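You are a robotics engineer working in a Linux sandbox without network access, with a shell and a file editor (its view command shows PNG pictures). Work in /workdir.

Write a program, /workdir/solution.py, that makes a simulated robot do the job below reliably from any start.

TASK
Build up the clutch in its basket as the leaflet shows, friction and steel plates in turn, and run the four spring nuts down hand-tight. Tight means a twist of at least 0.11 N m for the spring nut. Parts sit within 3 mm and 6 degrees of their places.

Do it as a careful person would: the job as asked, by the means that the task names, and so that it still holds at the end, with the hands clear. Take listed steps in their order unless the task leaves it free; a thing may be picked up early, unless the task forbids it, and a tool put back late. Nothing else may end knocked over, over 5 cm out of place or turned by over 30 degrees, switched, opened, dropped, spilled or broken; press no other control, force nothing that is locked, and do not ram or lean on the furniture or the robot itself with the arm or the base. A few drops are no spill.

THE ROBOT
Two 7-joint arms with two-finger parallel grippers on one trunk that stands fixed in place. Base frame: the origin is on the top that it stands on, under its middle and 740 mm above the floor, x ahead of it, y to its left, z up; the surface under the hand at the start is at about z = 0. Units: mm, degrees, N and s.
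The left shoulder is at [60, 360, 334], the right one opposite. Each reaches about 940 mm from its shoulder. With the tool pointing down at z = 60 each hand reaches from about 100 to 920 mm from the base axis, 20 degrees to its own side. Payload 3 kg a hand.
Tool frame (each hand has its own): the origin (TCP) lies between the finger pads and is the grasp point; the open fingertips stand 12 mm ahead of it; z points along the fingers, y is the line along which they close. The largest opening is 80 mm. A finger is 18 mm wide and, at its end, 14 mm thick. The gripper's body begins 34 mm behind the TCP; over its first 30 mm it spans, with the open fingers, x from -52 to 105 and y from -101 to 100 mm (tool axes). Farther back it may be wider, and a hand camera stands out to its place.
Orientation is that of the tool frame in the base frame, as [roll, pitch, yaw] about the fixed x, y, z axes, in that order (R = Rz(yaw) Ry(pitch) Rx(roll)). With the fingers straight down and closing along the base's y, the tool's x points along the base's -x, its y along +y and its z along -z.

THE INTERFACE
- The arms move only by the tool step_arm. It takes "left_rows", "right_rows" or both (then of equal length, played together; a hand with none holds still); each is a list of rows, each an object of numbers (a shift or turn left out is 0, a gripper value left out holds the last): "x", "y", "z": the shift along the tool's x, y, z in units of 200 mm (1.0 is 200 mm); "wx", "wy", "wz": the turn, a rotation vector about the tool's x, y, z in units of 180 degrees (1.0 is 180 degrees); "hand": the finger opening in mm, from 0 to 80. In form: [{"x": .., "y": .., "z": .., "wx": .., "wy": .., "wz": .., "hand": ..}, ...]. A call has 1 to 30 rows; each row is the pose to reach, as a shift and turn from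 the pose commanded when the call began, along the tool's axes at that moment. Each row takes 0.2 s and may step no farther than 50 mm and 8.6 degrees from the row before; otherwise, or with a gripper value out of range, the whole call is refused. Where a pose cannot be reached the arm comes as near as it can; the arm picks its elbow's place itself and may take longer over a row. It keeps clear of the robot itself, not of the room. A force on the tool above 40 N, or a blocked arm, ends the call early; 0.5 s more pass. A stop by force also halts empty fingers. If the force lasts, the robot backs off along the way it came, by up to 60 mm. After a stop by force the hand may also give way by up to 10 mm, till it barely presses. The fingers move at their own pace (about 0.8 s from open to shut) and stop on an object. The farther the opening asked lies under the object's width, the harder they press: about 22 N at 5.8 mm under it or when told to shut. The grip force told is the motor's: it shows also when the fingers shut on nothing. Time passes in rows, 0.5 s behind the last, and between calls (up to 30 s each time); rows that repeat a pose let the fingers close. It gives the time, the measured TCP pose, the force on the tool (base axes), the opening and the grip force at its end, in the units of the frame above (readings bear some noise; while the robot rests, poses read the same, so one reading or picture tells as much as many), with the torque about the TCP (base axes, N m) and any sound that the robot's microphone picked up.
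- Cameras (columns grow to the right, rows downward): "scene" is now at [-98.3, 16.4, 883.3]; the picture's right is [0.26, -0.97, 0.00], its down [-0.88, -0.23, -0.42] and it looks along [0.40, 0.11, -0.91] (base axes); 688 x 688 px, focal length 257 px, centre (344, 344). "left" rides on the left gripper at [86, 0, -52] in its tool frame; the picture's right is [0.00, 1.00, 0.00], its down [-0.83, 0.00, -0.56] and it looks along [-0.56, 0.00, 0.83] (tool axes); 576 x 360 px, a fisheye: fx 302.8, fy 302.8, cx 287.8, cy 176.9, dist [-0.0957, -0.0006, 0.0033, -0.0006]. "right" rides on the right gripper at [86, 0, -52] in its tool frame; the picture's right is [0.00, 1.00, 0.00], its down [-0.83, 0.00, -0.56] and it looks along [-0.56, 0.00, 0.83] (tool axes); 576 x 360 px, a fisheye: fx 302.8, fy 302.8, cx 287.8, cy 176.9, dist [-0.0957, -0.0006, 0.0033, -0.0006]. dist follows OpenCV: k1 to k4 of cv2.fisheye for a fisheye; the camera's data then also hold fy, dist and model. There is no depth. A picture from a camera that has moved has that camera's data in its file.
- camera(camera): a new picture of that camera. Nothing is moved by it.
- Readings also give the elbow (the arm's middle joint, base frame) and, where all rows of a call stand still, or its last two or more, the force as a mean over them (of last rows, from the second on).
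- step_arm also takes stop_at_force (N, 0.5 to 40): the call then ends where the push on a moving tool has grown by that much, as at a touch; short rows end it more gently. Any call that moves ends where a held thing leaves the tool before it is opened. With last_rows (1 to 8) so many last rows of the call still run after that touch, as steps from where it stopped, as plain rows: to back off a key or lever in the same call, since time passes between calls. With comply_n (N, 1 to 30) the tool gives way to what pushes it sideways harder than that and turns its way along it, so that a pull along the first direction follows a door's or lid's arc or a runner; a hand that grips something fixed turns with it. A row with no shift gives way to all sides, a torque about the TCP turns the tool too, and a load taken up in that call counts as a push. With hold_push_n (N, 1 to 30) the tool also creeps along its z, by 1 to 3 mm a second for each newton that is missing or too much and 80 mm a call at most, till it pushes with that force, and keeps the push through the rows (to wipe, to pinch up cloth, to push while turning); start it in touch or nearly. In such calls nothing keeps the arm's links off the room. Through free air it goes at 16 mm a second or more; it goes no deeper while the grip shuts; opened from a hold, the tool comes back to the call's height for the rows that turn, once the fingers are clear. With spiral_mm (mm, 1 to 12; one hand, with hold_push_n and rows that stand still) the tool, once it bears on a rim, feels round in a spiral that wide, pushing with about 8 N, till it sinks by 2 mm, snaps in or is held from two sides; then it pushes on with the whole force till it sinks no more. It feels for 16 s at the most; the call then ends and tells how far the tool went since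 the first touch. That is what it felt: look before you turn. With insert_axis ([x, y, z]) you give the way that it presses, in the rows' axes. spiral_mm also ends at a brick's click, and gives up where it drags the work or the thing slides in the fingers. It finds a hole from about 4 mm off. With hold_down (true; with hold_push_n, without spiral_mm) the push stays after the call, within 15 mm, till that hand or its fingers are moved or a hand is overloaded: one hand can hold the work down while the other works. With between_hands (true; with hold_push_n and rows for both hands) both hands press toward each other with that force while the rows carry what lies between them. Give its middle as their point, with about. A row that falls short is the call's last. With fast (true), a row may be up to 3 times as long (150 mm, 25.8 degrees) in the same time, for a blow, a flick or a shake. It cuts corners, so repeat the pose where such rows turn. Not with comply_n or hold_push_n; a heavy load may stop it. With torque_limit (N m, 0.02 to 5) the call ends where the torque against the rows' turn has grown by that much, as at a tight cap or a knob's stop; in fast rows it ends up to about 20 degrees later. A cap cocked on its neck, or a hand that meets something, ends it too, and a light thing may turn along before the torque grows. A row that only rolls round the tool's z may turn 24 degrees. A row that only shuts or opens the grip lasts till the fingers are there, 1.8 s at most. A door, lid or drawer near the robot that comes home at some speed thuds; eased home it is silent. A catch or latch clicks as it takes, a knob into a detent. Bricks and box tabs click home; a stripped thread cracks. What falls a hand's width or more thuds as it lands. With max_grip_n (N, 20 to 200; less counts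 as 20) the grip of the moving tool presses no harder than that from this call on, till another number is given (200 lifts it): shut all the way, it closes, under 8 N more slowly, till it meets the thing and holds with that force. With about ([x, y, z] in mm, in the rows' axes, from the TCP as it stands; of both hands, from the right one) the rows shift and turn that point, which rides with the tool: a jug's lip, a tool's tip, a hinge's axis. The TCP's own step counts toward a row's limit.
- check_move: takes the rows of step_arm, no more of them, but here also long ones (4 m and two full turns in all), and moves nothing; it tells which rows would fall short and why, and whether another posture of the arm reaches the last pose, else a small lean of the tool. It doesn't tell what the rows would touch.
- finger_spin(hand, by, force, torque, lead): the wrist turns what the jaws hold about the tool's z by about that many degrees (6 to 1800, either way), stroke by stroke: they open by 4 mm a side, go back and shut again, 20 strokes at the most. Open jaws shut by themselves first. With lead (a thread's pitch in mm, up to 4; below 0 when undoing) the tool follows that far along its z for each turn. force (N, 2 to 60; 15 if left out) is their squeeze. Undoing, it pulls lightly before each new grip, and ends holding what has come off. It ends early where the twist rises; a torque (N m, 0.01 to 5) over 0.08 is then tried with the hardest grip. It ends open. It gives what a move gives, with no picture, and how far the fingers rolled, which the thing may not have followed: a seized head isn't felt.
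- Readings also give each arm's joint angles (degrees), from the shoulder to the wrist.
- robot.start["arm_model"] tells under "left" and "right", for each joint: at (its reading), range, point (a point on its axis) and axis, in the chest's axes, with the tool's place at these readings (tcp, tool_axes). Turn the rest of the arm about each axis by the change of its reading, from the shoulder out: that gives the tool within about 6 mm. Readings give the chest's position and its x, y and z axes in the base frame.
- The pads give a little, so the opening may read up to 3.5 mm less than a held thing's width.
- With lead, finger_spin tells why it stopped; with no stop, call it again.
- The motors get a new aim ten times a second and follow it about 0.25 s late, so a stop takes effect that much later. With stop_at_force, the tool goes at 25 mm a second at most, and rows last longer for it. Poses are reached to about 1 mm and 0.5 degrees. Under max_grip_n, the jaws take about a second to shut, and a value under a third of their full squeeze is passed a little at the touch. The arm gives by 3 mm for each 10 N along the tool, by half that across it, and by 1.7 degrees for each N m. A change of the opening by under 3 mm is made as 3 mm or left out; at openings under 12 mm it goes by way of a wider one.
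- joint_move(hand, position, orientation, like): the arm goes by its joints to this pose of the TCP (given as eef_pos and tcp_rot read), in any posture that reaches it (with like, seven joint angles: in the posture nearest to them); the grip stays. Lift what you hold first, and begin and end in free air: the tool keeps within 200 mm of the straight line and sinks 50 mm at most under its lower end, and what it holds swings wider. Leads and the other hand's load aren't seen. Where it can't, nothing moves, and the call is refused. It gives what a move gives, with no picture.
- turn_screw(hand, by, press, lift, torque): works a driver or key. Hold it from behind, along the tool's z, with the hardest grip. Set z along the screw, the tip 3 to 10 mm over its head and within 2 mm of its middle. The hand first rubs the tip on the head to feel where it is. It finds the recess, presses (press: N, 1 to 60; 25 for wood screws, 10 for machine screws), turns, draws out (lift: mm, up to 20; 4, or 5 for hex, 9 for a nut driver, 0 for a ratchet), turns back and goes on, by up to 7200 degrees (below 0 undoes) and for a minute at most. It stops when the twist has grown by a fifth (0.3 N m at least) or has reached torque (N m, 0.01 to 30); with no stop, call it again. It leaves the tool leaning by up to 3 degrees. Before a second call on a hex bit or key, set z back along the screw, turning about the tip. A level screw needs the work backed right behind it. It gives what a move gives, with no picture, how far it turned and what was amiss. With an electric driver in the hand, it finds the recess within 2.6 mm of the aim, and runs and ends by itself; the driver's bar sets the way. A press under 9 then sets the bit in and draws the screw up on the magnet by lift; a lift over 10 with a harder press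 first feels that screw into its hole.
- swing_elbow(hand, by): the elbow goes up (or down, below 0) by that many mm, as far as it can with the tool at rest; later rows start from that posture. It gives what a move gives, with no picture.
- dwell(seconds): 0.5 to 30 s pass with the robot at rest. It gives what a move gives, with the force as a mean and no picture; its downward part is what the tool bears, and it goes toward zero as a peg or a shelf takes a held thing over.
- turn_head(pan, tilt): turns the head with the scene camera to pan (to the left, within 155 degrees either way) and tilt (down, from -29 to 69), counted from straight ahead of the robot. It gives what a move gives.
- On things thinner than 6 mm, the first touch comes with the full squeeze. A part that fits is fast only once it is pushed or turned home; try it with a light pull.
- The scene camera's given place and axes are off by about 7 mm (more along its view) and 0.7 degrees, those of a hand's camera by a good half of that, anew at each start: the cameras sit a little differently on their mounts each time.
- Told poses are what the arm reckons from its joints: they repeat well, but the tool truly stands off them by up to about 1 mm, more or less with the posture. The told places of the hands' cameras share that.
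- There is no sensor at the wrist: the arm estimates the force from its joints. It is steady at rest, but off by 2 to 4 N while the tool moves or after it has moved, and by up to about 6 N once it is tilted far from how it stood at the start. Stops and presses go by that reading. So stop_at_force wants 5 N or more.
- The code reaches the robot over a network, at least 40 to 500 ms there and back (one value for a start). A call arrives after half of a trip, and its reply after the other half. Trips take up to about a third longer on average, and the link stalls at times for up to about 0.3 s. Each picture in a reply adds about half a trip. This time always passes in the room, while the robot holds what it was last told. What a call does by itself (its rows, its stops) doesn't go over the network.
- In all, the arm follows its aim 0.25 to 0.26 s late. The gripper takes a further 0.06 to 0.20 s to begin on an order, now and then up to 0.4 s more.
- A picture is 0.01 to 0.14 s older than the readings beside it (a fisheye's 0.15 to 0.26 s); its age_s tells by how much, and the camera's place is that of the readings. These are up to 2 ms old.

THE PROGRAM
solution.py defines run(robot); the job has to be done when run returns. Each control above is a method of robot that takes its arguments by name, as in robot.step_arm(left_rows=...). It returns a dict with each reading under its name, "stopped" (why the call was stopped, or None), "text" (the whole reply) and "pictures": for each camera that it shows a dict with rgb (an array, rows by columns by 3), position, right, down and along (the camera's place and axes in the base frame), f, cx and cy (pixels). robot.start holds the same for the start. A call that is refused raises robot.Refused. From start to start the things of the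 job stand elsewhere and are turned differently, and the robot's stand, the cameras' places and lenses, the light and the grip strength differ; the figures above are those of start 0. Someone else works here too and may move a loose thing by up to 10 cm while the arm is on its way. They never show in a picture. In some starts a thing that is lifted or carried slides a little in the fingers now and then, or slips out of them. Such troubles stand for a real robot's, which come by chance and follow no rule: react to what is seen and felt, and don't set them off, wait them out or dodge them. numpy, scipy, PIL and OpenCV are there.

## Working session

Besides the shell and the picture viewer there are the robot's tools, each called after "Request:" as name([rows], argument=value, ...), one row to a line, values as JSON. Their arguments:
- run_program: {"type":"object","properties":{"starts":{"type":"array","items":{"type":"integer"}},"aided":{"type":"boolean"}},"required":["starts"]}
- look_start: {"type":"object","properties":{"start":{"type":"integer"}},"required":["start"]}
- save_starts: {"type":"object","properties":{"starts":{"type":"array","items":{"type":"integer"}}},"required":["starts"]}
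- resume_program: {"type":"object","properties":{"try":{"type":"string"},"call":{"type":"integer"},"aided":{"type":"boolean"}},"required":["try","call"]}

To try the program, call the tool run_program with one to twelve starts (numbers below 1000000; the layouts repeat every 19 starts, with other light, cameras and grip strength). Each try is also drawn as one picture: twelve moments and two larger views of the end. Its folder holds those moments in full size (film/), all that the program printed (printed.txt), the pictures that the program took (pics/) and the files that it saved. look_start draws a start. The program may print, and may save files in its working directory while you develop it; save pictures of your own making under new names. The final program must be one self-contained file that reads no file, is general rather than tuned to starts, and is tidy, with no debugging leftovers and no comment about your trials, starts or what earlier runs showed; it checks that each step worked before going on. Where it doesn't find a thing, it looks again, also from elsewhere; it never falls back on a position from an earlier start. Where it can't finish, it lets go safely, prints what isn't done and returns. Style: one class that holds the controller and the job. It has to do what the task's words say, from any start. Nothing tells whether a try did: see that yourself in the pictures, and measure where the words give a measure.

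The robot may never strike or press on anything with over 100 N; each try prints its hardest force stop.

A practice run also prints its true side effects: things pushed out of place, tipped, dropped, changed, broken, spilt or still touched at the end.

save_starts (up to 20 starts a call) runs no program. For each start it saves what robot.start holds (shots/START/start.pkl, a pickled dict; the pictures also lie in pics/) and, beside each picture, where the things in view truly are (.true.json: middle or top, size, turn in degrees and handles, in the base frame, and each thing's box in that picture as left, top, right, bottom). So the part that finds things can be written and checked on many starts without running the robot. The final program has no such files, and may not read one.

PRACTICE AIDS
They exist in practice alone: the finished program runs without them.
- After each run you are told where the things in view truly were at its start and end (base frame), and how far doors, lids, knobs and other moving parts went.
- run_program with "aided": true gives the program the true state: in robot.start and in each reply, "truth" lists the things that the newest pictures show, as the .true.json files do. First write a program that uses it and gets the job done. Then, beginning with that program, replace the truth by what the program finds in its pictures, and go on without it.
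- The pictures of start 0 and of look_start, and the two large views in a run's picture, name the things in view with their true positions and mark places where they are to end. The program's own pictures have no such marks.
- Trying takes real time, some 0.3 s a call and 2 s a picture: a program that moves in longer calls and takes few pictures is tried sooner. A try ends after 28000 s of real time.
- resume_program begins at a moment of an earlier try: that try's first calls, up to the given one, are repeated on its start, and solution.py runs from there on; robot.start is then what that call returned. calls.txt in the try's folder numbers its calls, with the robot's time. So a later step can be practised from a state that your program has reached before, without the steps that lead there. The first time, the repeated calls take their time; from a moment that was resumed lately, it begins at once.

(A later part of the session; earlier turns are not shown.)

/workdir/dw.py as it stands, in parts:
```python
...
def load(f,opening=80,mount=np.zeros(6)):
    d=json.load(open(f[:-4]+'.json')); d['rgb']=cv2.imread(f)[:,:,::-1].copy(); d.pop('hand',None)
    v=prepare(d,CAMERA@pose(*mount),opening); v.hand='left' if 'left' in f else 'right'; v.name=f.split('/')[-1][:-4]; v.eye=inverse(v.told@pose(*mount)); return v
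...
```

```bash
cd /workdir; cat src/f_work.py
```

```text
    def survey(self):
        """Finds the basket, sets up both cameras on it and lists the loose parts."""
        views = [self.look_from('right', lookout) for lookout in LOOKOUTS['right']]
        basket = self.find_basket(views[::-1][:2])
        for lookout in MORE_LOOKOUTS['right']:
            if basket is None:
                basket = self.find_basket([self.look_from('right', lookout)])
        if basket is None:
            raise RuntimeError('the basket is not to be found')
        self.set_site(basket)
        views += self.calibrate('right')[:1]
        views += [self.look_from('left', lookout) for lookout in LOOKOUTS['left']] + self.calibrate('left')[:1]
        for view in views:
            view.eye = inverse(view.told @ self.mount[view.hand])
            self.notice(view)
        for kind in ('hub', 'pressure plate'):
            self.search(kind)

    def search(self, kind, near=None):
        """Looks round, beginning near a given pose, until a loose part of this kind is known."""
        lookouts = [(hand, lookout) for hand in PARKS for lookout in LOOKOUTS[hand] + MORE_LOOKOUTS[hand]]
        if near is None:
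            near = self.last_seen.get(kind, self.site @ pose(y=250 if PARTS[kind].radius > 50 else -300))
        lookouts.sort(key=lambda at: apart(self.from_around(at[0], *at[1]) @ CAMERA, near)
                      + 150 * (at[0] in self.parked))
        for hand, lookout in lookouts:
            if any(thing.kind == kind for thing in self.loose):
                break
            self.notice(self.look_from(hand, lookout))
        return [thing for thing in self.loose if thing.kind == kind]

    # ------------------------------------------------------------ planning

    def strain(self, hand, T):
        """A rough cost of a pose for the arm; infinite where it is plainly out of reach."""
        fingers, turn = T[:3, 2], self.around(hand, T)[3]
        to_shoulder = self.base[hand] - T[:3, 3] + 207 * fingers
        aside = to_shoulder - (to_shoulder @ fingers) * fingers
        to_shoulder -= 88 * aside / np.linalg.norm(aside)
        stretch, level = np.linalg.norm(to_shoulder), np.hypot(*to_shoulder[:2])
        if not (215 < stretch < 700 and -105 < turn < 195):
            return np.inf
        forearm = np.arctan2(to_shoulder[2], level) + np.arccos((stretch ** 2 + 47600) / (786 * stretch))
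        wrist = 78 + np.degrees(np.arcsin(fingers[:2] @ to_shoulder[:2] / level) - forearm)
        if wrist < 5:
            return np.inf
        return (12 * ((turn - 35) / 120) ** 2 + 0.4 * max(260 - stretch, stretch - 640, 0) + max(18 - wrist, 0)
                + 14 * (hand == 'left'))

    def grasp(self, thing, yaw, pitch, heights):
        """One way to take a thing, or None where the hand has no room."""
        part, grip, (x, y, z) = PARTS[thing.kind], GRIPS[thing.kind], thing.pose[:3, 3]
        width, tips, slack, margin = grip.width, grip.tips, grip.slack, grip.opening - grip.width
        if lean(thing.pose) > 45 and abs(pose(rz=yaw)[:3, 1] @ thing.pose[:3, 2]) < 0.7:
            T, slack = tool(x, y, z, yaw, pitch) @ pose(z=-10.3), 2.0
        else:
            if lean(thing.pose) > 45:
                width, tips, slack = part.height, 3.0, 7.0
            corner = 8.6 * np.cos(np.radians(pitch)) + 9 * abs(np.sin(np.radians(pitch)))
            T = tool(x, y, foot(part, thing.pose) + tips + corner, yaw, pitch) @ pose(z=8.6 - TIP)
        body = np.vstack([hand_points(width), hand_points(width + margin)[len(PALM):]])
        lift = max(0.5 - room(heights[0], T, body), 0)
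        if lift > slack:
            return None
        T = nudged(T, 0, 0, lift)
        return Record(pose=T, yaw=yaw, pitch=pitch, width=width, opening=min(width + margin, 80), body=body,
                      cost=0.4 * abs(pitch) + 3 * lift + sum(12 * (room(wider, T, body) < 0) for wider in heights[1:]))

    def grasps(self, thing, heights):
        """The ways in which either hand may take a thing, the best first."""
        part, found = PARTS[thing.kind], []
        if 45 < lean(thing.pose) < 135:
            yaws = np.degrees(np.arctan2(*thing.pose[1::-1, 2])) + np.arange(0, 360, 90)
        else:
            yaws = heading(thing.pose) + GRIPS[thing.kind].turn + np.arange(0, 360, part.period or 15)
        pitches = PITCHES if part.radius < 10 else PITCHES[:4] if part.height > 15 else [0]
        for yaw, pitch in product(yaws, pitches):
            take = self.grasp(thing, yaw, pitch, heights)
            for hand in PARKS if take else ():
                again = sum(h == hand and abs(wrap(y - yaw)) < 25 and abs(p - pitch) < 12 for h, y, p in thing.failed)
                found.append(Record(**{**vars(take), 'cost': take.cost + 40 * again + self.strain(hand, take.pose)}, hand=hand))
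        return sorted((take for take in found if take.cost < np.inf), key=lambda take: take.cost)

    def support(self, step):
        """The fitted part that locates a step's part."""
        return [thing for thing in self.fitted if thing.kind == step.on][-1]

    def seat(self, step, support):
        """A step's part in its place, given the pose of the part that locates it."""
        x, y, _ = carry(pose(*support[:2, 3], rz=heading(support)), [*step.place, 0])
        return pose(x, y, step.foot + PARTS[step.kind].height / 2, rz=heading(support))

    def hand_at(self, step, support, held, yaw):
        """The hand's pose, turned near yaw, that sets the held part in its place."""
        part, seat = PARTS[step.kind], self.seat(step, support)
        lying = tool(0, 0, 0, yaw) @ held
        twist = heading(lying) - heading(seat)
        return seat @ pose(rz=twist - (wrap(twist, part.period) if part.period else 0)) @ inverse(held)

    def way_in(self, step, take, held):
        """The hand's pose with the part in its place, for a part held upright from above."""
        if take.pitch or lean(take.pose @ held) > 10 or step.kind == 'nut' and take.hand == 'left':
            return None
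        support = self.seen_site[take.hand] @ self.support(step).pose
        goals = [self.hand_at(step, support, held, heading(self.site) + GRIPS[step.kind].turn + yaw)
                 for yaw in range(0, 360, 90)]
        goal = min(goals, key=lambda T: self.strain(take.hand, T))
        return goal if self.strain(take.hand, goal) < np.inf else None

    def way_down(self, kind, take, held, heights, stand):
        """The hand's pose that sets a part down, standing or lying, where the right hand can take it from above."""
        part, best, least = PARTS[kind], None, np.inf
        places = carry(self.site, [(x, y, 0) for x, y in RACKS + (SPARE_PLACES if part.radius < 40 else [])])
        places = sorted(places, key=lambda place: np.hypot(*(place - take.pose[:3, 3])[:2]))
        clear = [place for place in places if self.strain('right', tool(*place)) < 15
                 and all(np.hypot(*(t.pose[:3, 3] - place)[:2]) > PARTS[t.kind].radius + part.radius + 25 for t in self.loose)
                 and (part.radius > 40 or height_at(self.floor, circle(*place[:2], part.radius + 8)).max() <= BOARD)]
        for pitch in PITCHES:
            tilt = lean(tool(0, 0, 0, 0, pitch) @ held)
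            off = abs(tilt - 90) if not stand else min(tilt, 180 - tilt) if kind == 'spring' else tilt
            if off > (11 if part.radius < 10 else 5):
                continue
            for (x, y, _), yaw in product(clear[:6], range(0, 360, 30)):
                T = tool(0, 0, 0, yaw, pitch)
                P = T @ held
                T = nudged(T, x - P[0, 3], y - P[1, 3], (RACK if part.radius > 40 else BOARD) - foot(part, P))
                lift = max(1 - room(heights, T, take.body), 0)
                outward = P[:3, 2] @ pose(rz=self.around('right', T)[1])[:3, 0]
                cost = (self.strain(take.hand, T) + 0.3 * abs(pitch) + 2 * off + 8 * lift + 0.04 * apart(T, take.pose)
                        + (0 if stand else 40 * (1 - (abs(outward) if kind == 'spring' else outward)))
                        + (abs(wrap(heading(P) - heading(self.site), part.period)) if part.period else 0))
                if lift < 3 and cost < least:
                    best, least = nudged(T, 0, 0, lift), cost
        return best

    def maps(self, thing):
        heights = self.heights(thing)
        return [widened(heights, margin) for margin in (1, 3, 5)]

    def plan(self, things, step):
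        """How to fit one of the things at once, else how to set it down better; None if none can be taken."""
        options = []
        for thing in things:
            heights = self.maps(thing)
            options += [(take, thing, heights[2]) for take in self.grasps(thing, heights)]
        options.sort(key=lambda option: option[0].cost)
        for aim in ('fit', 'stand', 'lay')[step is None:]:
            refused = []
            for take, thing, heights in options:
                if len(refused) > 24 or any(t is thing and r.hand == take.hand and abs(r.pitch - take.pitch) < 3
                                            and abs(wrap(r.yaw - take.yaw)) < 20 for r, t in refused):
                    continue
                held = inverse(take.pose) @ thing.pose
                goal = (self.way_in(step, take, held) if aim == 'fit'
                        else self.way_down(thing.kind, take, held, heights, aim == 'stand'))
                if goal is not None:
                    above = nudged(take.pose, 0, 0, LOOK_HEIGHT)
                    if self.can_reach(take.hand, above, take.pose, above, nudged(goal, 0, 0, 50), goal):
                        return Record(**vars(take), thing=thing, aim=aim, goal=goal)
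                    refused.append((take, thing))
        return None

    # ------------------------------------------------------------ handling

    def lower(self, hand, *goals, pace=2, force=6):
        """Feels down to the last of the poses; tells how far above it the hand has come to rest."""
        self.move(hand, *goals, pace=pace, stop_at_force=force)
        return self.told(hand)[2, 3] - goals[-1][2, 3]

    def holding(self, hand):
        return abs(self.width(hand) - self.load.width) < 3

    def let_go(self, hand, rise=LOOK_HEIGHT):
        self.set_fingers(hand, self.load.opening)
        self.load = None
        self.move(hand, nudged(self.aim[hand], 0, 0, 12), nudged(self.aim[hand], 0, 0, rise), pace=12, rest=1)

    def keeps_hold(self, hand):
        """Whether the load is still in the hand; if it has slipped out, looks for it below."""
        if self.load is not None and not self.holding(hand):
            self.last_seen[self.load.kind] = self.told(hand)
            self.load.opening = 80
            self.let_go(hand, max(150 - self.aim[hand][2, 3], 12))
            self.notice(self.look(hand))
        return self.load is not None

    def bring(self, hand, goal):
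        """Carries the load to a pose, at the second go from a fresh posture; tells whether it has arrived."""
        for _ in range(2):
            arrived = self.travel(hand, goal)
            if not self.keeps_hold(hand) or arrived:
                return self.load is not None
            self.park(hand)
            if not self.keeps_hold(hand):
                break
        return False

    def pick(self, plan):
        """Looks at the planned thing from close by and takes it; tells whether the hand holds it."""
        hand, thing, part, expected = plan.hand, plan.thing, PARTS[plan.thing.kind], plan.thing.pose
        self.last_seen[thing.kind] = expected
        thing.failed.append((hand, plan.yaw, plan.pitch))
        if not self.travel(hand, nudged(plan.pose, 0, 0, LOOK_HEIGHT), min(plan.opening + abs(plan.pitch) / 2, 80)):
            return False
        far = self.look(hand)
        self.notice(far, thing)
        if not any(t is thing for t in self.loose):
            return False
        change = numbers(thing.pose @ inverse(expected))[3:]
        turn = wrap(change[2], part.period) if part.period else 0
        if 45 < lean(thing.pose) < 135:
            turn = wrap(np.degrees(np.arctan2(*thing.pose[1::-1, 2]) - np.arctan2(*expected[1::-1, 2])), 180 if thing.kind == 'spring' else 360)
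        if apart(thing.pose, expected) > 12 or abs(turn) > 20 or abs(lean(thing.pose) - lean(expected)) > 45:
            thing.failed.pop()
            return False
        take = self.grasp(thing, plan.yaw + turn, plan.pitch, self.maps(thing))
        if take is None:
            return False
        self.move(hand, nudged(take.pose, 0, 0, 30), opening=take.opening, pace=12, rest=1)
        if self.lower(hand, take.pose, pace=4) > 1.6:
            self.rise(hand, LOOK_HEIGHT, pace=12)
            return False
        self.set_fingers(hand, 0 if take.opening > take.width else take.width + 9)
        self.load = Record(kind=thing.kind, width=take.width, opening=take.opening, body=take.body, pose=take.pose, hand=hand)
        if not self.holding(hand):
            self.let_go(hand)
            return False
        self.load.width = self.width(hand)
        self.load.held = self.measure_hold(far, self.look(hand), part, thing.pose)
        self.forget(thing)
        return True

    def measure_hold(self, far, near, part, seen):
        """The part's pose in the hand, from the pictures before and after gripping; the fingers have centred it."""
        hand = self.told(near.hand)
        held = inverse(hand) @ seen
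        centring = pose(y=-held[1, 3])

        def before(x):
            return hand @ nudged(held, *x[:6])

        def after(x):
            return nudged(centring @ held, x[0] + x[6], x[7], x[2], x[3], x[4], x[5] + x[8])

        x, _ = fit([(far, part, lambda x: far.eye @ before(x), ()), (near, part, lambda x: near.eye @ hand @ after(x), ())],
                   (1.5, 1.5, 0.7, 0.4, 0.4, 1.5, 0.2 + 0.5 * (part.radius > 30), 0.5, 2))
        return after(x)

    def set_down(self, hand, goal):
        """Carries the load to a free place and leaves it there."""
        kind = self.load.kind
        if not self.bring(hand, nudged(goal, 0, 0, 14)):
            return
        gap = self.lower(hand, nudged(goal, 0, 0, -0.5))
        if not self.keeps_hold(hand) or gap > 2 and not self.state['stopped']:
            return
        thing = Record(kind=kind, pose=self.told(hand) @ self.load.held, share=0, range=0, failed=[])
        self.load.opening += 8 * (PARTS[kind].radius < 10)
        self.let_go(hand)
        self.last_seen[kind] = thing.pose
        self.loose.append(thing)
        self.notice(self.look(hand), thing)

    def sight_assembly(self, view, kind, placed, spread):
        """Fits one part and the assembly to a picture; brings the assembly up to date, gives the part's share and pose."""
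        site = self.seen_site[view.hand]
        guides = [thing for thing in self.fitted if any(thing.kind == step.on for step in STEPS)]
        solids = [(PARTS[t.kind], view.eye @ site @ t.pose, t) for t in self.fitted] + [(PARTS[kind], view.eye @ placed, None)]

        def shifted(x):
            return nudged(site, *x[6:9], 0, 0, x[9])

        def moved(x, i):
            return nudged(guides[i].pose, *x[10 + 3 * i:12 + 3 * i], 0, 0, 0, x[12 + 3 * i])

        def sight(kind, thing, where):
            return view, PARTS[kind], lambda x: view.eye @ where(x), [(p, T) for p, T, t in solids if t is not thing]

        sights = [sight(kind, None, lambda x: nudged(placed, *x[:6]))]
        sights += [sight(t.kind, t, lambda x, i=i: shifted(x) @ moved(x, i)) for i, t in enumerate(guides)]
        x, shares = fit(sights, [*spread, 1.5, 1.5, 0.4, 0.7] + [0.01] * 3 + [0.2, 0.2, 0.5] * (len(guides) - 1), 3.5)
        self.seen_site[view.hand] = shifted(x)
        for i, thing in enumerate(guides):
            thing.pose = moved(x, i)
        return Record(pose=nudged(placed, *x[:6]), share=shares[0], shares=shares)

    def insert(self, hand, step, goal):
        """Brings the load over its place, lines it up by eye and feels it in; tells whether it is down."""
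        yaw, hover = heading(goal), step.entry + 4 - step.foot
        if not self.bring(hand, nudged(goal, 0, 0, 116 - step.foot)):
            return False
        for _ in range(3):
            self.move(hand, nudged(goal, 0, 0, hover), pace=5, stop_at_force=6, rest=1)
            if not self.keeps_hold(hand):
                return False
            seen = self.sight_assembly(self.look(hand), step.kind, self.told(hand) @ self.load.held, (0.4, 0.3, 0.3, 0.5, 0.5, 0.7))
            self.load.held = inverse(self.told(hand)) @ seen.pose
            goal = self.hand_at(step, self.seen_site[hand] @ self.support(step).pose, self.load.held, yaw)
            rest = max(step.ledge + TIP - goal[2, 3], THREAD_LENGTH * (step.kind == 'nut'), 0)
            bottom = nudged(goal, 0, 0, rest - 2.5)
            gap = self.lower(hand, nudged(goal, 0, 0, hover - 1.5), bottom, force=8) - 2.5
            if gap > 1.8 and self.holding(hand):
                gap = self.lower(hand, bottom, pace=1, force=13) - 2.5
            if gap > 1.8 and self.holding(hand):
                self.obey(hand, self.robot.step_arm(**self.rows(hand, [self.aim[hand]] * 3), hold_push_n=8, spiral_mm=2.5))
                gap = self.told(hand)[2, 3] - goal[2, 3] - rest
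            if gap <= 1.8:
                return True
        self.rise(hand, 116 - step.foot - gap - rest, pace=8)
        return False

    def tighten(self, hand):
        """Runs the held nut down until the twist rises, then pulls it up with the hardest grip."""
        rolled = 0
        for _ in range(12):
            self.obey(hand, self.robot.finger_spin(hand=hand, by=720, torque=NUT_TORQUE, lead=THREAD_PITCH))
            rolled += self.state['fingers rolled']
            if self.state['stopped'] and self.state['fingers rolled'] < 100 or rolled > 3300:
                break
        self.obey(hand, self.robot.finger_spin(hand=hand, by=150, force=60, torque=2 * NUT_TORQUE))
        return rolled

    def check_seat(self, hand, step):
        """Looks whether the part just let go of sits in its place, and if so books it."""
        seat = self.seat(step, self.seen_site[hand] @ self.support(step).pose)
        seen = self.sight_assembly(self.look(hand), step.kind, seat, (0.8, 0.8, 1.5, 1.5, 1.5, 2))
        there = inverse(self.seen_site[hand]) @ seen.pose
        self.fitted.append(Record(kind=step.kind, pose=pose(*there[:2, 3], step.foot + PARTS[step.kind].height / 2, rz=heading(there))))
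        return True

    def install(self, hand, step, goal):
        if self.insert(hand, step, goal):
            if step.kind == 'nut':
                self.tighten(hand)
            self.let_go(hand, max(135 - self.aim[hand][2, 3], 30))
            self.check_seat(hand, step)

    # ------------------------------------------------------------ the job

    def work_on(self, step):
        """One go at a step: fits its part, or at least brings that nearer."""
        things = self.search(step.kind)
        if not things:
            raise RuntimeError(f'no {step.kind} is to be found')
        plan = self.plan(things, step)
        if plan is None:
            plan = self.plan([t for t in self.loose if any(0 < apart(t.pose, wanted.pose) < 70 for wanted in things)], None)
        if plan is None:
            raise RuntimeError(f'no {step.kind} can be taken')
        if not self.pick(plan):
            return
        if plan.aim == 'fit':
            self.install(plan.hand, step, plan.goal)
        else:
            self.set_down(plan.hand, plan.goal)
        if self.keeps_hold(plan.hand):
            self.set_down(plan.hand, self.load.pose)
        if self.load is not None:
            raise RuntimeError(f'the {self.load.kind} cannot be put down')

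    def build(self):
        if self.site is None:
            self.survey()
        while len(self.fitted) <= len(STEPS):
            done = len(self.fitted)
            for _ in range(16):
                if len(self.fitted) == done:
                    self.work_on(STEPS[done - 1])
            if len(self.fitted) == done:
                raise RuntimeError(f'the {STEPS[done - 1].kind} could not be fitted')

    def run(self):
        try:
            self.build()
            print('The clutch is built up and its nuts are tight.')
        except (RuntimeError, self.robot.Refused) as trouble:
            print(f'Not finished: {trouble}. Still to fit:', ', '.join(s.kind for s in STEPS[max(len(self.fitted) - 1, 0):]))
        if self.load is not None:
            hand = self.load.hand
            self.lower(hand, nudged(self.aim[hand], 0, 0, TIP - self.aim[hand][2, 3]), pace=4)
            self.let_go(hand)
        for hand in PARKS:
            self.park(hand)


def run(robot):
    ClutchJob(robot).run()
```

```bash
cd /workdir; cat devrun.py; cat u7.py; cat u4.py; cat lg.sh mk.sh; cat dw.py; ls runs; cat all_truth.txt | head -40
```

```text
"""Development wrapper: traces the job into log.txt, pickles its state, resumes from a pickle."""
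import sys,os,pickle,time,traceback,resource,json
sys.path.insert(0,'/workdir')
import numpy as np
import clutch
from clutch import *
cv2.setNumThreads(1)
np.set_printoptions(precision=2,suppress=True,linewidth=220)
LOG=None
def log(*a): print(*a,file=LOG,flush=True)
NAMES={'thrust washer':'washer','clutch hub':'hub','lifter plate':'lifter','clutch spring':'spring','release bearing':'bearing','push pin':'pin','spring nut':'nut'}
def short(v):
    if isinstance(v,np.ndarray) and v.shape==(4,4):
        if v[2,2]<-0.3 and abs(v[2,1])<0.3: return '<%.1f %.1f %.1f yaw %.1f tilt %.1f>'%(*v[:3,3],heading(v),180-lean(v))
        return '<%.2f %.2f %.2f yaw %.1f lean %.1f ax %.2f %.2f>'%(*v[:3,3],heading(v),lean(v),*v[:2,2])
    if isinstance(v,Record):
        if hasattr(v,'rgb'): return 'view%s'%getattr(v,'n','')
        if hasattr(v,'slabs'): return 'part'
        return '{'+' '.join('%s=%s'%(k,short(x)) for k,x in vars(v).items() if k not in('body','failed','place','entry','on'))+'}'
    if isinstance(v,(list,tuple)): return '['+', '.join(map(short,v))+']' if len(v)<7 else '[..%d]'%len(v)
    if isinstance(v,np.ndarray) and v.size>20: return 'array'
    if isinstance(v,(float,np.floating)): return '%.2f'%v
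    return str(v)
class Spy:
    def __init__(s,robot,n=0): s.r=robot; s.start=robot.start; s.Refused=robot.Refused; s.n=n; s.truth=[]; s.t=0
    def __getattr__(s,name):
        def call(**kw):
            s.n+=1
            try: r=getattr(s.r,name)(**kw)
            except s.Refused as e: log('   #%d'%s.n,name,'REFUSED',e); raise
            s.t=r.get('time_s',s.t)
            if r.get('truth'): s.truth=r['truth']
            h='left' if 'left_rows' in kw or kw.get('hand')=='left' else 'right'
            extra={k:v for k,v in r.items() if not k.startswith(('left_','right_','chest','head','text','time','pict','stopped','truth')) and 'joints allow' not in k}
            if name=='check_move':
                if 'every row' not in r['text']: log('   #%d check'%s.n,str(extra)[:330])
            elif name=='finger_spin': log('   #%d t%.0f'%(s.n,s.t),'spin',r[h+'_eef_pos'],r[h+'_tcp_rot'],'F',r[h+'_contact_force'],'M',r[h+'_wrist_torque'],'w',r[h+'_grip_width'],r['stopped'],extra)
            elif name!='camera' and (r['stopped'] or extra or name!='step_arm' or len(kw)>1 or (len(kw[h+'_rows'])==1 and 'hand' in kw[h+'_rows'][0])):
                log('   #%d t%.0f'%(s.n,s.t),name[:6],h[0],r[h+'_eef_pos'],'F',r[h+'_contact_force'],'M',r[h+'_wrist_torque'],'w',r[h+'_grip_width'],r[h+'_grip_force'],('aim '+short(s.job.aim[h])) if 0 else '',str(r['stopped'] or '').replace('the force on the tool changed by as much as was asked; the commanded pose now lies on the row\'s line, as far along as the tool got','FORCE')[:260],str(extra)[:300] if extra else '')
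            return r
        return call
class Dev(ClutchJob):
    def look(s,hand):
        v=super().look(hand); v.n=s.robot.n
        pickle.dump(dict(n=v.n,hand=hand,eye=v.eye,width=s.width(hand),tool=s.told(hand),mount=numbers(s.mount[hand]),position=v.position,truth=s.robot.truth,load=s.load and Record(**{k:x for k,x in vars(s.load).items() if k!='body'}),fitted=s.fitted,site=s.seen_site.get(hand),loose=s.loose),open('looks.pkl','ab'))
        return v
    def truth(s,kind,T):
        c=[t for t in s.robot.truth if NAMES.get(t['name'],t['name'])==kind]
        if c: t=min(c,key=lambda t:np.linalg.norm(t['centre']-T[:3,3])); log('      truth',kind,t['centre'],t['yaw'],t['tilt'])
    def work_on(s,step):
        pickle.dump({k:v for k,v in vars(s).items() if k not in('robot','state','floor')},open('job_%d.pkl'%s.robot.n,'wb'))
        log('== step',len(s.fitted),step.kind,'call',s.robot.n,'t %.0f cpu %.0f'%(s.robot.t,time.process_time()))
        if len(s.fitted)>s.stop_after: raise RuntimeError('dev stop')
        return super().work_on(step)
    def notice(s,view,wanted=None):
        old=list(s.loose); super().notice(view,wanted)
        for t in s.loose:
            if t is wanted or not any(t is o for o in old): log('   seen' if t is wanted else '   new',short(view),short(t))
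        for o in old:
            if not any(t is o for t in s.loose): log('   gone',short(view),short(o))
        if wanted: s.truth(wanted.kind,wanted.pose)
    def sight_assembly(s,view,kind,placed,*a,**k):
        r=super().sight_assembly(view,kind,placed,*a,**k); S=s.seen_site[view.hand]
        log('   sight',short(view),'moved',np.round(numbers(inverse(pose(*placed[:3,3]))@r.pose@inverse(placed)@pose(*placed[:3,3])),1),short(r.pose),r.shares,'site %.1f %.1f %.1f %.1f'%(*S[:3,3],heading(S)),*['%s %.1f %.1f %.1f'%(t.kind,*t.pose[:2,3],wrap(heading(t.pose),90)) for t in s.fitted if t.kind in('hub','lifter')]); s.truth(kind,r.pose); return r
    def park(s,hand):
        if hand not in s.parked: log('   park',hand,np.round(s.state[hand+'_joint angles']))
        super().park(hand)
def traced(name):
    f=getattr(Dev,name)
    def g(s,*a,**k):
        r=f(s,*a,**k); log('  ',name,' '.join(short(x) for x in a if isinstance(x,str)),'->',short(r)); return r
    setattr(Dev,name,g)
for n in 'plan pick measure_hold insert solve_mount find_basket lower tighten check_seat settle'.split():
    if hasattr(Dev,n): traced(n)
def run(robot,resume=None,stop_after=99,hook=None):
    global LOG
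    LOG=open('log.txt','w')
    j=Dev(Spy(robot,int(resume.split('_')[-1][:-4]) if resume else 0)) if not resume or 'arm_model' in robot.start else None
    if resume:
        j=Dev.__new__(Dev); vars(j).update(pickle.load(open('/workdir/runs/'+resume,'rb'))); j.robot=Spy(robot,int(resume.split('_')[-1][:-4])); j.floor=np.zeros(MAP_SIZE,np.float32)
        keep=j.fitted,j.seen_site; j.set_site(j.site); j.fitted,j.seen_site=keep
        j.state=robot.start if 'left_eef_pos' in robot.start else j.robot.dwell(seconds=0.5)
    j.stop_after=stop_after
    try: (hook or Dev.run)(j)
    except Exception: log(traceback.format_exc()); print(traceback.format_exc()[-700:])
    if getattr(j.robot,'truth',None): log('END',[(t['name'],t['centre'],t['yaw'],t['tilt']) for t in j.robot.truth])
    print('fitted',len(j.fitted)-1,'calls',j.robot.n,'t %.0f cpu %.0f mem %d'%(j.robot.t,time.process_time(),resource.getrusage(0).ru_maxrss/1024))
from u4 import *
# offline planner check on every layout's true places
class R:
    Refused=KeyError
for s in range(19):
    j=job_for(s); j.set_site(pose(232 if s in(7,18) else 282,130,35.2)); j.make_way=lambda h:None; j.can_reach=lambda *a:True
    for n,p,y,t in [a for a in TR[s] if a[0] in PARTS]: j.loose.append(Record(kind=n,pose=pose(*p,rz=y)@pose(ry=t) if not t else pose(*p,rz=0 if p[1]>-295 else 90)@pose(ry=-90),failed=[],range=1,share=1))
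    out=[]; t0=time.process_time()
    for st in STEPS:
        th=[t for t in j.loose if t.kind==st.kind]
        if th:
            p=j.plan(th,st)
            if p is None: out.append('NONE '+st.kind+str(th[0].pose[:2,3])); j.forget(th[0])
            else:
                if p.aim!='fit' or p.hand!='right': out.append('%s:%s%s/%d'%(st.kind[:4],p.hand[0],p.aim[0],p.pitch))
                j.forget(p.thing)
        j.fitted.append(Record(kind=st.kind,pose=j.seat(st,j.support(st).pose)))
    print(s,'%.1f'%(time.process_time()-t0),' '.join(out))
from dw import *
def job_for(s):
    st=pickle.load(open(f'shots/{s%19}/start.pkl','rb')); return ClutchJob(Record(start=st))
if __name__=='__main__':
  ims=[]
  for s in map(int,sys.argv[1:]):
    j=job_for(s); R=pics(s,'right',False); L=pics(s,'left',False); t=time.process_time()
    T=j.find_basket(R[2:4]); print(s,'basket',numbers(T),'%.1f'%(time.process_time()-t)); j.set_site(T)
    for h,V in (('right',R[4:]),('left',L[2:])):
        ok=j.solve_mount(h,V); print(h,ok,'%.2f'%abs(numbers(j.mount[h])-MOUNTS[s,h]).max(),end=' ')
    for v in R[:4]+L[:2]+R[4:]+L[2:]:
        v.eye=inverse(v.told@j.mount[v.hand]); j.notice(v)
    print('%.1f s'%(time.process_time()-t))
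    for th in j.loose:
        c=[(np.linalg.norm(p-th.pose[:3,3]),p,y) for n,p,y,_ in TR[s] if n==th.kind]; d,p,y=min(c,key=lambda a:a[0]) if c else (999,0,0)
        per=PARTS[th.kind].period
        if (d>3 and th.kind!='nut') or th.share<0.5 or lean(th.pose)>20: print('   %-15s'%th.kind,th.pose[:3,3],'lean %.0f axis %s share %.2f range %.0f'%(lean(th.pose),th.pose[:2,2],th.share,th.range),'err %.1f'%d,('%.1f'%wrap(heading(th.pose)-y,per)) if per else '')
    print({k:j.missing(k) for k in PARTS if j.missing(k)})
    ims+=[overlay(v,[(PARTS[t.kind],t.pose) for t in j.loose],800,whole=True) for v in R[:2]]
  sheet(ims,2)
#!/bin/sh
# compact view of a log
grep -av "gather" $1/log.txt | sed -e 's/site=<[^>]*> //; s/ ax [-0-9. ]*>/>/g; s/thing={.*} aim/aim/; s/stopped in row [0-9]* ([a-z]* hand): //; s/{kind=//; s/ pose=/ /' | grep -av "step_a [lr] .* w [0-9. ]*$" | cut -c1-${2:-250}
cd /workdir; cat src/a_geometry.py src/b_parts.py src/c_pictures.py src/d_room.py src/e_job.py src/f_*.py > clutch.py
"""offline helpers"""
import json,glob,pickle,re,ast,time,sys
try: from clutch import *
except ImportError: from core import *
np.set_printoptions(precision=2,suppress=True,linewidth=170)
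MOUNTS=pickle.load(open('/workdir/mounts.pkl','rb'))
def load(f,opening=80,mount=np.zeros(6)):
    d=json.load(open(f[:-4]+'.json')); d['rgb']=cv2.imread(f)[:,:,::-1].copy(); d.pop('hand',None)
    v=prepare(d,CAMERA@pose(*mount),opening); v.hand='left' if 'left' in f else 'right'; v.name=f.split('/')[-1][:-4]; v.eye=inverse(v.told@pose(*mount)); return v
def pics(s,c,cal=True): return [load(f,80,MOUNTS[s,c] if cal else np.zeros(6)) for f in sorted(glob.glob(f'/workdir/runs/014_start{s}/pics/*_{c}.png'))[1:]]
NAMES={'thrust washer':'washer','clutch hub':'hub','lifter plate':'lifter','clutch spring':'spring','release bearing':'bearing','push pin':'pin','spring nut':'nut'}
TR={}
for l in open('/workdir/all_truth.txt'):
    if l.startswith('START'): s=int(l.split()[1]); TR[s]=[]; continue
    m=re.match(r'\s+([a-z ]+) (\[.*?\]) (\[.*?\]) (\S+) (\d+)',l); TR[s].append((NAMES.get(m[1],m[1]),np.array(ast.literal_eval(m[2])),float(m[4]),int(m[5])))
def dots(view,part,placed,others=()):
    T=view.eye@placed; P,_=edges(part,inverse(T)[:3,3]); P=carry(T,P); return project(view,P[in_sight(view,P,[(o,view.eye@t) for o,t in others])])
def overlay(view,items,size=400,margin=10,others=(),text='',whole=False):
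    U=[dots(view,p,T,others) for p,T in items]
    A=np.vstack(U) if sum(map(len,U)) and not whole else np.array([[0,0],[576,360.]]); lo,hi=A.min(0)-margin,A.max(0)+margin; c=(lo+hi)/2; s=size/max(hi-lo)
    H=size*5//8 if whole else size
    M=np.array([[-s,0,size/2+s*c[0]],[0,-s,H/2+s*c[1]]])
    im=view.rgb[:,:,::-1].astype(np.float32); im=cv2.warpAffine(im,M,(size,H),flags=cv2.INTER_CUBIC)
    im=np.clip(im/np.percentile(im,99)*255,0,255); im=np.ascontiguousarray((255*(im/255)**0.75).astype(np.uint8))
    for k,u in enumerate(U):
        for p in u@M[:,:2].T+M[:,2]: cv2.circle(im,tuple(np.rint(p*16).astype(int)),6 if whole else 12,[(0,255,0),(255,255,0),(255,0,255)][k%3],-1,cv2.LINE_AA,4)
    cv2.putText(im,getattr(view,'name','')+' '+text,(4,14),0,0.45,(0,255,255),1)
    return im
def sheet(ims,cols=3,out='/workdir/v/a.png'):
    ims=list(ims)
    while len(ims)%cols: ims.append(ims[0]*0)
    cv2.imwrite(out,np.vstack([np.hstack(ims[i:i+cols]) for i in range(0,len(ims),cols)]))
002_start0
003_start0
004_start0
005_start0
006_start0
007_start0
008_start0
009_start0
010_start0
011_start0
012_start0
013_start0
014_start11
014_start13
014_start16
014_start17
014_start6
014_start7
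015_start0
016_start0
017_start0
018_start0
019_start0
020_start0
021_start0
022_start0
023_start0
START 0 [542.8, 278.1, 350.0] [545.1, -201.6, 348.9] [14.9, 65.2] [-98.3  16.4 883.3] [0.0, 0.2, 333.9]
    clutch hub [282.0, 323.0, 39.0] [110.0, 110.0, 59.0] 170.0 0 [9.0, 68.0] 
    clutch spring [102.0, -231.0, 12.0] [18.0, 18.0, 24.0] -36.0 0 [0.0, 24.0] 
    clutch spring [105.0, -126.0, 12.0] [18.0, 18.0, 24.0] -68.0 0 [0.0, 24.0] 
    clutch spring [178.0, -234.0, 9.0] [18.0, 18.0, 24.0] 90.0 90 [-2.0, 20.0] 
    clutch spring [203.0, -92.0, 21.0] [18.0, 18.0, 24.0] -116.0 0 [9.0, 33.0] 
    friction plate [460.0, 130.0, 18.0] [127.0, 127.0, 3.0] -90.0 0 [16.0, 19.0] 
    friction plate [460.0, 290.0, 18.0] [127.0, 127.0, 3.0] -90.0 0 [16.0, 19.0] 
    friction plate [460.0, 450.0, 18.0] [127.0, 127.0, 3.0] -90.0 0 [16.0, 19.0] 
    lifter plate [260.0, -5.0, 14.0] [58.0, 58.0, 10.0] -90.0 0 [9.0, 19.0] 
    pressure plate [318.0, 498.0, 17.0] [111.0, 111.0, 16.0] 87.0 0 [9.0, 25.0] 
    push pin [352.0, -55.0, 18.0] [16.0, 16.0, 18.0] -16.0 0 [9.0, 27.0] 
    release bearing [321.0, -99.0, 14.0] [26.0, 26.0, 9.0] -180.0 0 [9.0, 18.0] 
    spring nut [309.0, -243.0, 17.0] [16.0, 16.0, 15.0] -23.0 0 [9.0, 24.0] 
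    steel plate [460.0, -190.0, 17.0] [111.0, 111.0, 2.0] -90.0 0 [16.0, 18.0] 
    steel plate [460.0, -30.0, 17.0] [111.0, 111.0, 2.0] -90.0 0 [16.0, 18.0] 
    thrust washer [340.0, 5.0, 18.0] [38.0, 38.0, 3.0] -90.0 0 [16.0, 19.0] 
START 1 [481.5, 214.0, 320.3] [635.0, -218.7, 314.2] [13.5, 66.4] [-98.1  14.9 878.6] [-0.1, 0.1, 334.0]
    clutch hub [243.0, 290.0, 39.0] [110.0, 110.0, 59.0] 180.0 0 [9.0, 68.0] 
    clutch spring [207.0, -145.0, 21.0] [18.0, 18.0, 24.0] 162.0 0 [9.0, 33.0] 
    clutch spring [269.0, -207.0, 21.0] [18.0, 18.0, 24.0] -47.0 0 [9.0, 33.0] 
    clutch spring [286.0, -305.0, 12.0] [18.0, 18.0, 24.0] 36.0 0 [0.0, 24.0] 
    clutch spring [316.0, -125.0, 21.0] [18.0, 18.0, 24.0] -178.0 0 [9.0, 33.0] 
    friction plate [460.0, 130.0, 18.0] [127.0, 127.0, 3.0] -90.0 0 [16.0, 19.0] 
    friction plate [460.0, 290.0, 18.0] [127.0, 127.0, 3.0] -90.0 0 [16.0, 19.0] 
    friction plate [460.0, 450.0, 18.0] [127.0, 127.0, 3.0] -90.0 0 [16.0, 19.0] 
    lifter plate [260.0, -5.0, 14.0] [58.0, 58.0, 10.0] -90.0 0 [9.0, 19.0] 
    pressure plate [277.0, 512.0, 17.0] [111.0, 111.0, 16.0] 95.0 0 [9.0, 25.0] 
    push pin [367.0, -164.0, 18.0] [16.0, 16.0, 18.0] 18.0 0 [9.0, 27.0] 
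    release bearing [355.0, -105.0, 14.0] [26.0, 26.0, 9.0] -90.0 0 [9.0, 18.0] 
    spring nut [276.0, -163.0, 17.0] [16.0, 16.0, 15.0] -53.0 0 [9.0, 24.0] 
    steel plate [460.0, -190.0, 17.0] [111.0, 111.0, 2.0] -90.0 0 [16.0, 18.0] 
    steel plate [460.0, -30.0, 17.0] [111.0, 111.0, 2.0] -90.0 0 [16.0, 18.0] 
    thrust washer [340.0, 5.0, 18.0] [38.0, 38.0, 3.0] -90.0 0 [16.0, 19.0] 
START 2 [559.7, 264.9, 313.3] [602.8, -254.9, 321.5] [8.5, 68.8] [-101.7    8.7  879.5] [0.0, -0.1, 334.0]
    clutch hub [309.0, 289.0, 39.0] [110.0, 110.0, 59.0] -153.0 0 [9.0, 68.0] 
    clutch spring [129.0, -99.0, 12.0] [18.0, 18.0, 24.0] 153.0 0 [0.0, 24.0] 
    clutch spring [159.0, -178.0, 12.0] [18.0, 18.0, 24.0] -117.0 0 [0.0, 24.0] 
    clutch spring [219.0, -99.0, 21.0] [18.0, 18.0, 24.0] 120.0 0 [9.0, 33.0] 
    clutch spring [280.0, -260.0, 21.0] [18.0, 18.0, 24.0] -47.0 0 [9.0, 33.0] 
```

```bash
cd /workdir; sh mk.sh; python u7.py; grep -A16 "START 7 " all_truth.txt; python - <<'E'
import pickle
st=pickle.load(open('shots/0/start.pkl','rb'))
print(st['arm_model'])
E
```

```text
0 2.0 fric:lf/0 pres:ls/18 spri:lf/0 spri:lf/0 spri:rs/18 spri:rs/47 nut:rs/18 bear:lf/0
1 2.5 fric:lf/0 pres:ls/18 spri:lf/0 spri:lf/0 spri:rs/18 spri:lf/0 nut:rs/18 pin:lf/0
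2 2.2 fric:lf/0 pres:ls/40 spri:lf/0 spri:lf/0 spri:rs/18 spri:lf/0 nut:ls/0
3 2.3 fric:lf/0 pres:ls/40 spri:lf/0 spri:lf/0 spri:rs/18 spri:lf/0 nut:rs/18 pin:lf/0
4 1.9 fric:lf/0 pres:ls/18 spri:lf/0 spri:lf/0 spri:rs/18 spri:rs/47 nut:ls/0
5 2.2 fric:lf/0 pres:ls/30 spri:lf/0 spri:lf/0 spri:rs/18 spri:lf/0 pin:lf/0
6 2.5 fric:lf/0 pres:ls/30 spri:lf/0 spri:lf/0 spri:rs/30 spri:lf/0 nut:rl/-20 pin:lf/0
7 2.4 NONE friction plate[410. 450.] pres:ls/30 spri:rs/18 spri:rs/18 spri:ls/0 spri:lf/0 lift:ls/0 nut:ls/0 bear:ls/0 pin:rs/18
8 2.4 fric:lf/0 pres:ls/18 spri:lf/0 spri:lf/0 spri:rs/18 spri:lf/0 nut:rs/30
9 2.1 fric:lf/0 pres:ls/18 spri:lf/0 spri:lf/0 spri:ls/0 spri:rs/47 nut:rs/18 bear:lf/0 pin:lf/0
10 2.3 fric:lf/0 pres:ls/18 spri:lf/0 spri:lf/0 spri:rs/18 spri:lf/0 nut:rs/18 bear:lf/0
11 1.6 fric:lf/0 pres:ls/30 spri:lf/0 spri:lf/0 spri:rs/47 spri:rs/47 nut:ll/0 bear:lf/0
12 2.3 fric:lf/0 pres:ls/30 spri:lf/0 spri:lf/0 spri:rs/18 spri:lf/0
13 2.5 fric:lf/0 pres:rs/18 spri:lf/0 spri:lf/0 spri:rs/18 spri:lf/0 nut:ls/0 pin:lf/0
14 2.2 fric:lf/0 pres:ls/18 spri:lf/0 spri:lf/0 spri:rs/18 spri:lf/0 nut:rs/18 bear:lf/0 pin:lf/0
15 2.6 fric:lf/0 pres:ls/30 spri:lf/0 spri:lf/0 spri:rs/18 spri:lf/0 nut:rs/18 nut:ls/0
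16 2.5 fric:lf/0 pres:ls/40 spri:lf/0 spri:lf/0 spri:rs/30 spri:lf/0 nut:rs/18
17 1.5 fric:lf/0 pres:ls/40 spri:lf/0 spri:lf/0 spri:rs/47 spri:rs/47 nut:rs/18 pin:lf/0
18 1.7 NONE friction plate[410. 450.] pres:ls/40 spri:rs/18 spri:ls/0 spri:rs/47 spri:ll/0 lift:ls/0 nut:ls/0 pin:rs/18
START 7 [613.6, 257.9, 316.7] [558.0, -275.4, 367.4] [17.4, 68.8] [-103.9   17.6  879.6] [0.1, -0.1, 333.9]
    clutch hub [232.0, 295.0, 39.0] [110.0, 110.0, 59.0] -90.0 0 [9.0, 68.0] 
    clutch spring [107.0, -97.0, 12.0] [18.0, 18.0, 24.0] 65.0 0 [0.0, 24.0] 
    clutch spring [140.0, -196.0, 12.0] [18.0, 18.0, 24.0] -175.0 0 [0.0, 24.0] 
    clutch spring [199.0, -136.0, 21.0] [18.0, 18.0, 24.0] -17.0 0 [9.0, 33.0] 
    clutch spring [241.0, -167.0, 21.0] [18.0, 18.0, 24.0] -136.0 0 [9.0, 33.0] 
    friction plate [410.0, 130.0, 18.0] [127.0, 127.0, 3.0] -90.0 0 [16.0, 19.0] 
    friction plate [410.0, 290.0, 18.0] [127.0, 127.0, 3.0] -90.0 0 [16.0, 19.0] 
    friction plate [410.0, 450.0, 18.0] [127.0, 127.0, 3.0] -90.0 0 [16.0, 19.0] 
    lifter plate [210.0, -5.0, 14.0] [58.0, 58.0, 10.0] -90.0 0 [9.0, 19.0] 
    pressure plate [265.0, 451.0, 17.0] [111.0, 111.0, 16.0] 0.0 0 [9.0, 25.0] 
    push pin [221.0, -67.0, 18.0] [16.0, 16.0, 18.0] -166.0 0 [9.0, 27.0] 
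    release bearing [293.0, -122.0, 14.0] [26.0, 26.0, 9.0] -36.0 0 [9.0, 18.0] 
    spring nut [99.0, -171.0, 8.0] [16.0, 16.0, 15.0] -146.0 0 [0.0, 15.0] 
    steel plate [410.0, -190.0, 17.0] [111.0, 111.0, 2.0] -90.0 0 [16.0, 18.0] 
    steel plate [410.0, -30.0, 17.0] [111.0, 111.0, 2.0] -90.0 0 [16.0, 18.0] 
    thrust washer [290.0, 5.0, 18.0] [38.0, 38.0, 3.0] -90.0 0 [16.0, 19.0] 
{'left': {'at': [5.86, -10.67, 3.62, 127.93, 0.72, 62.72, 9.05], 'range': [[-164.0, 164.0], [-99.0, 99.0], [-164.0, 164.0], [6.0, 174.0], [-164.0, 164.0], [-33.0, 179.0], [-209.0, 119.0]], 'point': [[60.0, 360.0, 0.0], [60.0, 360.0, 0.0], [1.8, 366.0, 310.6], [81.8, 352.5, 325.8], [455.9, 291.7, 223.1], [455.9, 291.7, 223.1], [542.8, 277.9, 116.1]], 'axis': [[0.0, 0.0, -1.0], [0.102, 0.9948, 0.0], [0.1842, -0.0189, -0.9827], [0.1636, 0.9865, 0.0117], [-0.8777, 0.1401, 0.4583], [0.1579, 0.9875, 0.0005], [0.0, -0.0005, 1.0]], 'slides': [False, False, False, False, False, False, False], 'tcp': [542.8, 277.9, 16.1], 'tool_axes': [[-1.0, 0.0006, 0.0], [0.0006, 1.0, 0.0005], [0.0, 0.0005, -1.0]]}, 'right': {'at': [12.16, -7.14, 5.69, 124.26, 0.8, 62.85, 17.41], 'range': [[-164.0, 164.0], [-99.0, 99.0], [-164.0, 164.0], [6.0, 174.0], [-164.0, 164.0], [-33.0, 179.0], [-209.0, 119.0]], 'point': [[60.0, -360.0, 0.0], [60.0, -360.0, 0.0], [21.6, -368.3, 313.6], [99.5, -343.1, 323.8], [461.1, -228.3, 222.0], [461.1, -228.3, 222.0], [545.0, -201.9, 115.0]], 'axis': [[0.0, 0.0, 1.0], [-0.2106, 0.9776, 0.0], [-0.1215, -0.0262, 0.9922], [-0.3057, 0.952, -0.0123], [0.8489, 0.2667, -0.4563], [-0.2997, 0.954, 0.0002], [-0.0001, 0.0001, -1.0]], 'slides': [False, False, False, False, False, False, False], 'tcp': [545.0, -201.9, 15.0], 'tool_axes': [[-1.0, -0.0004, 0.0001], [-0.0004, 1.0, 0.0001], [-0.0001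, 0.0001, -1.0]]}}
```

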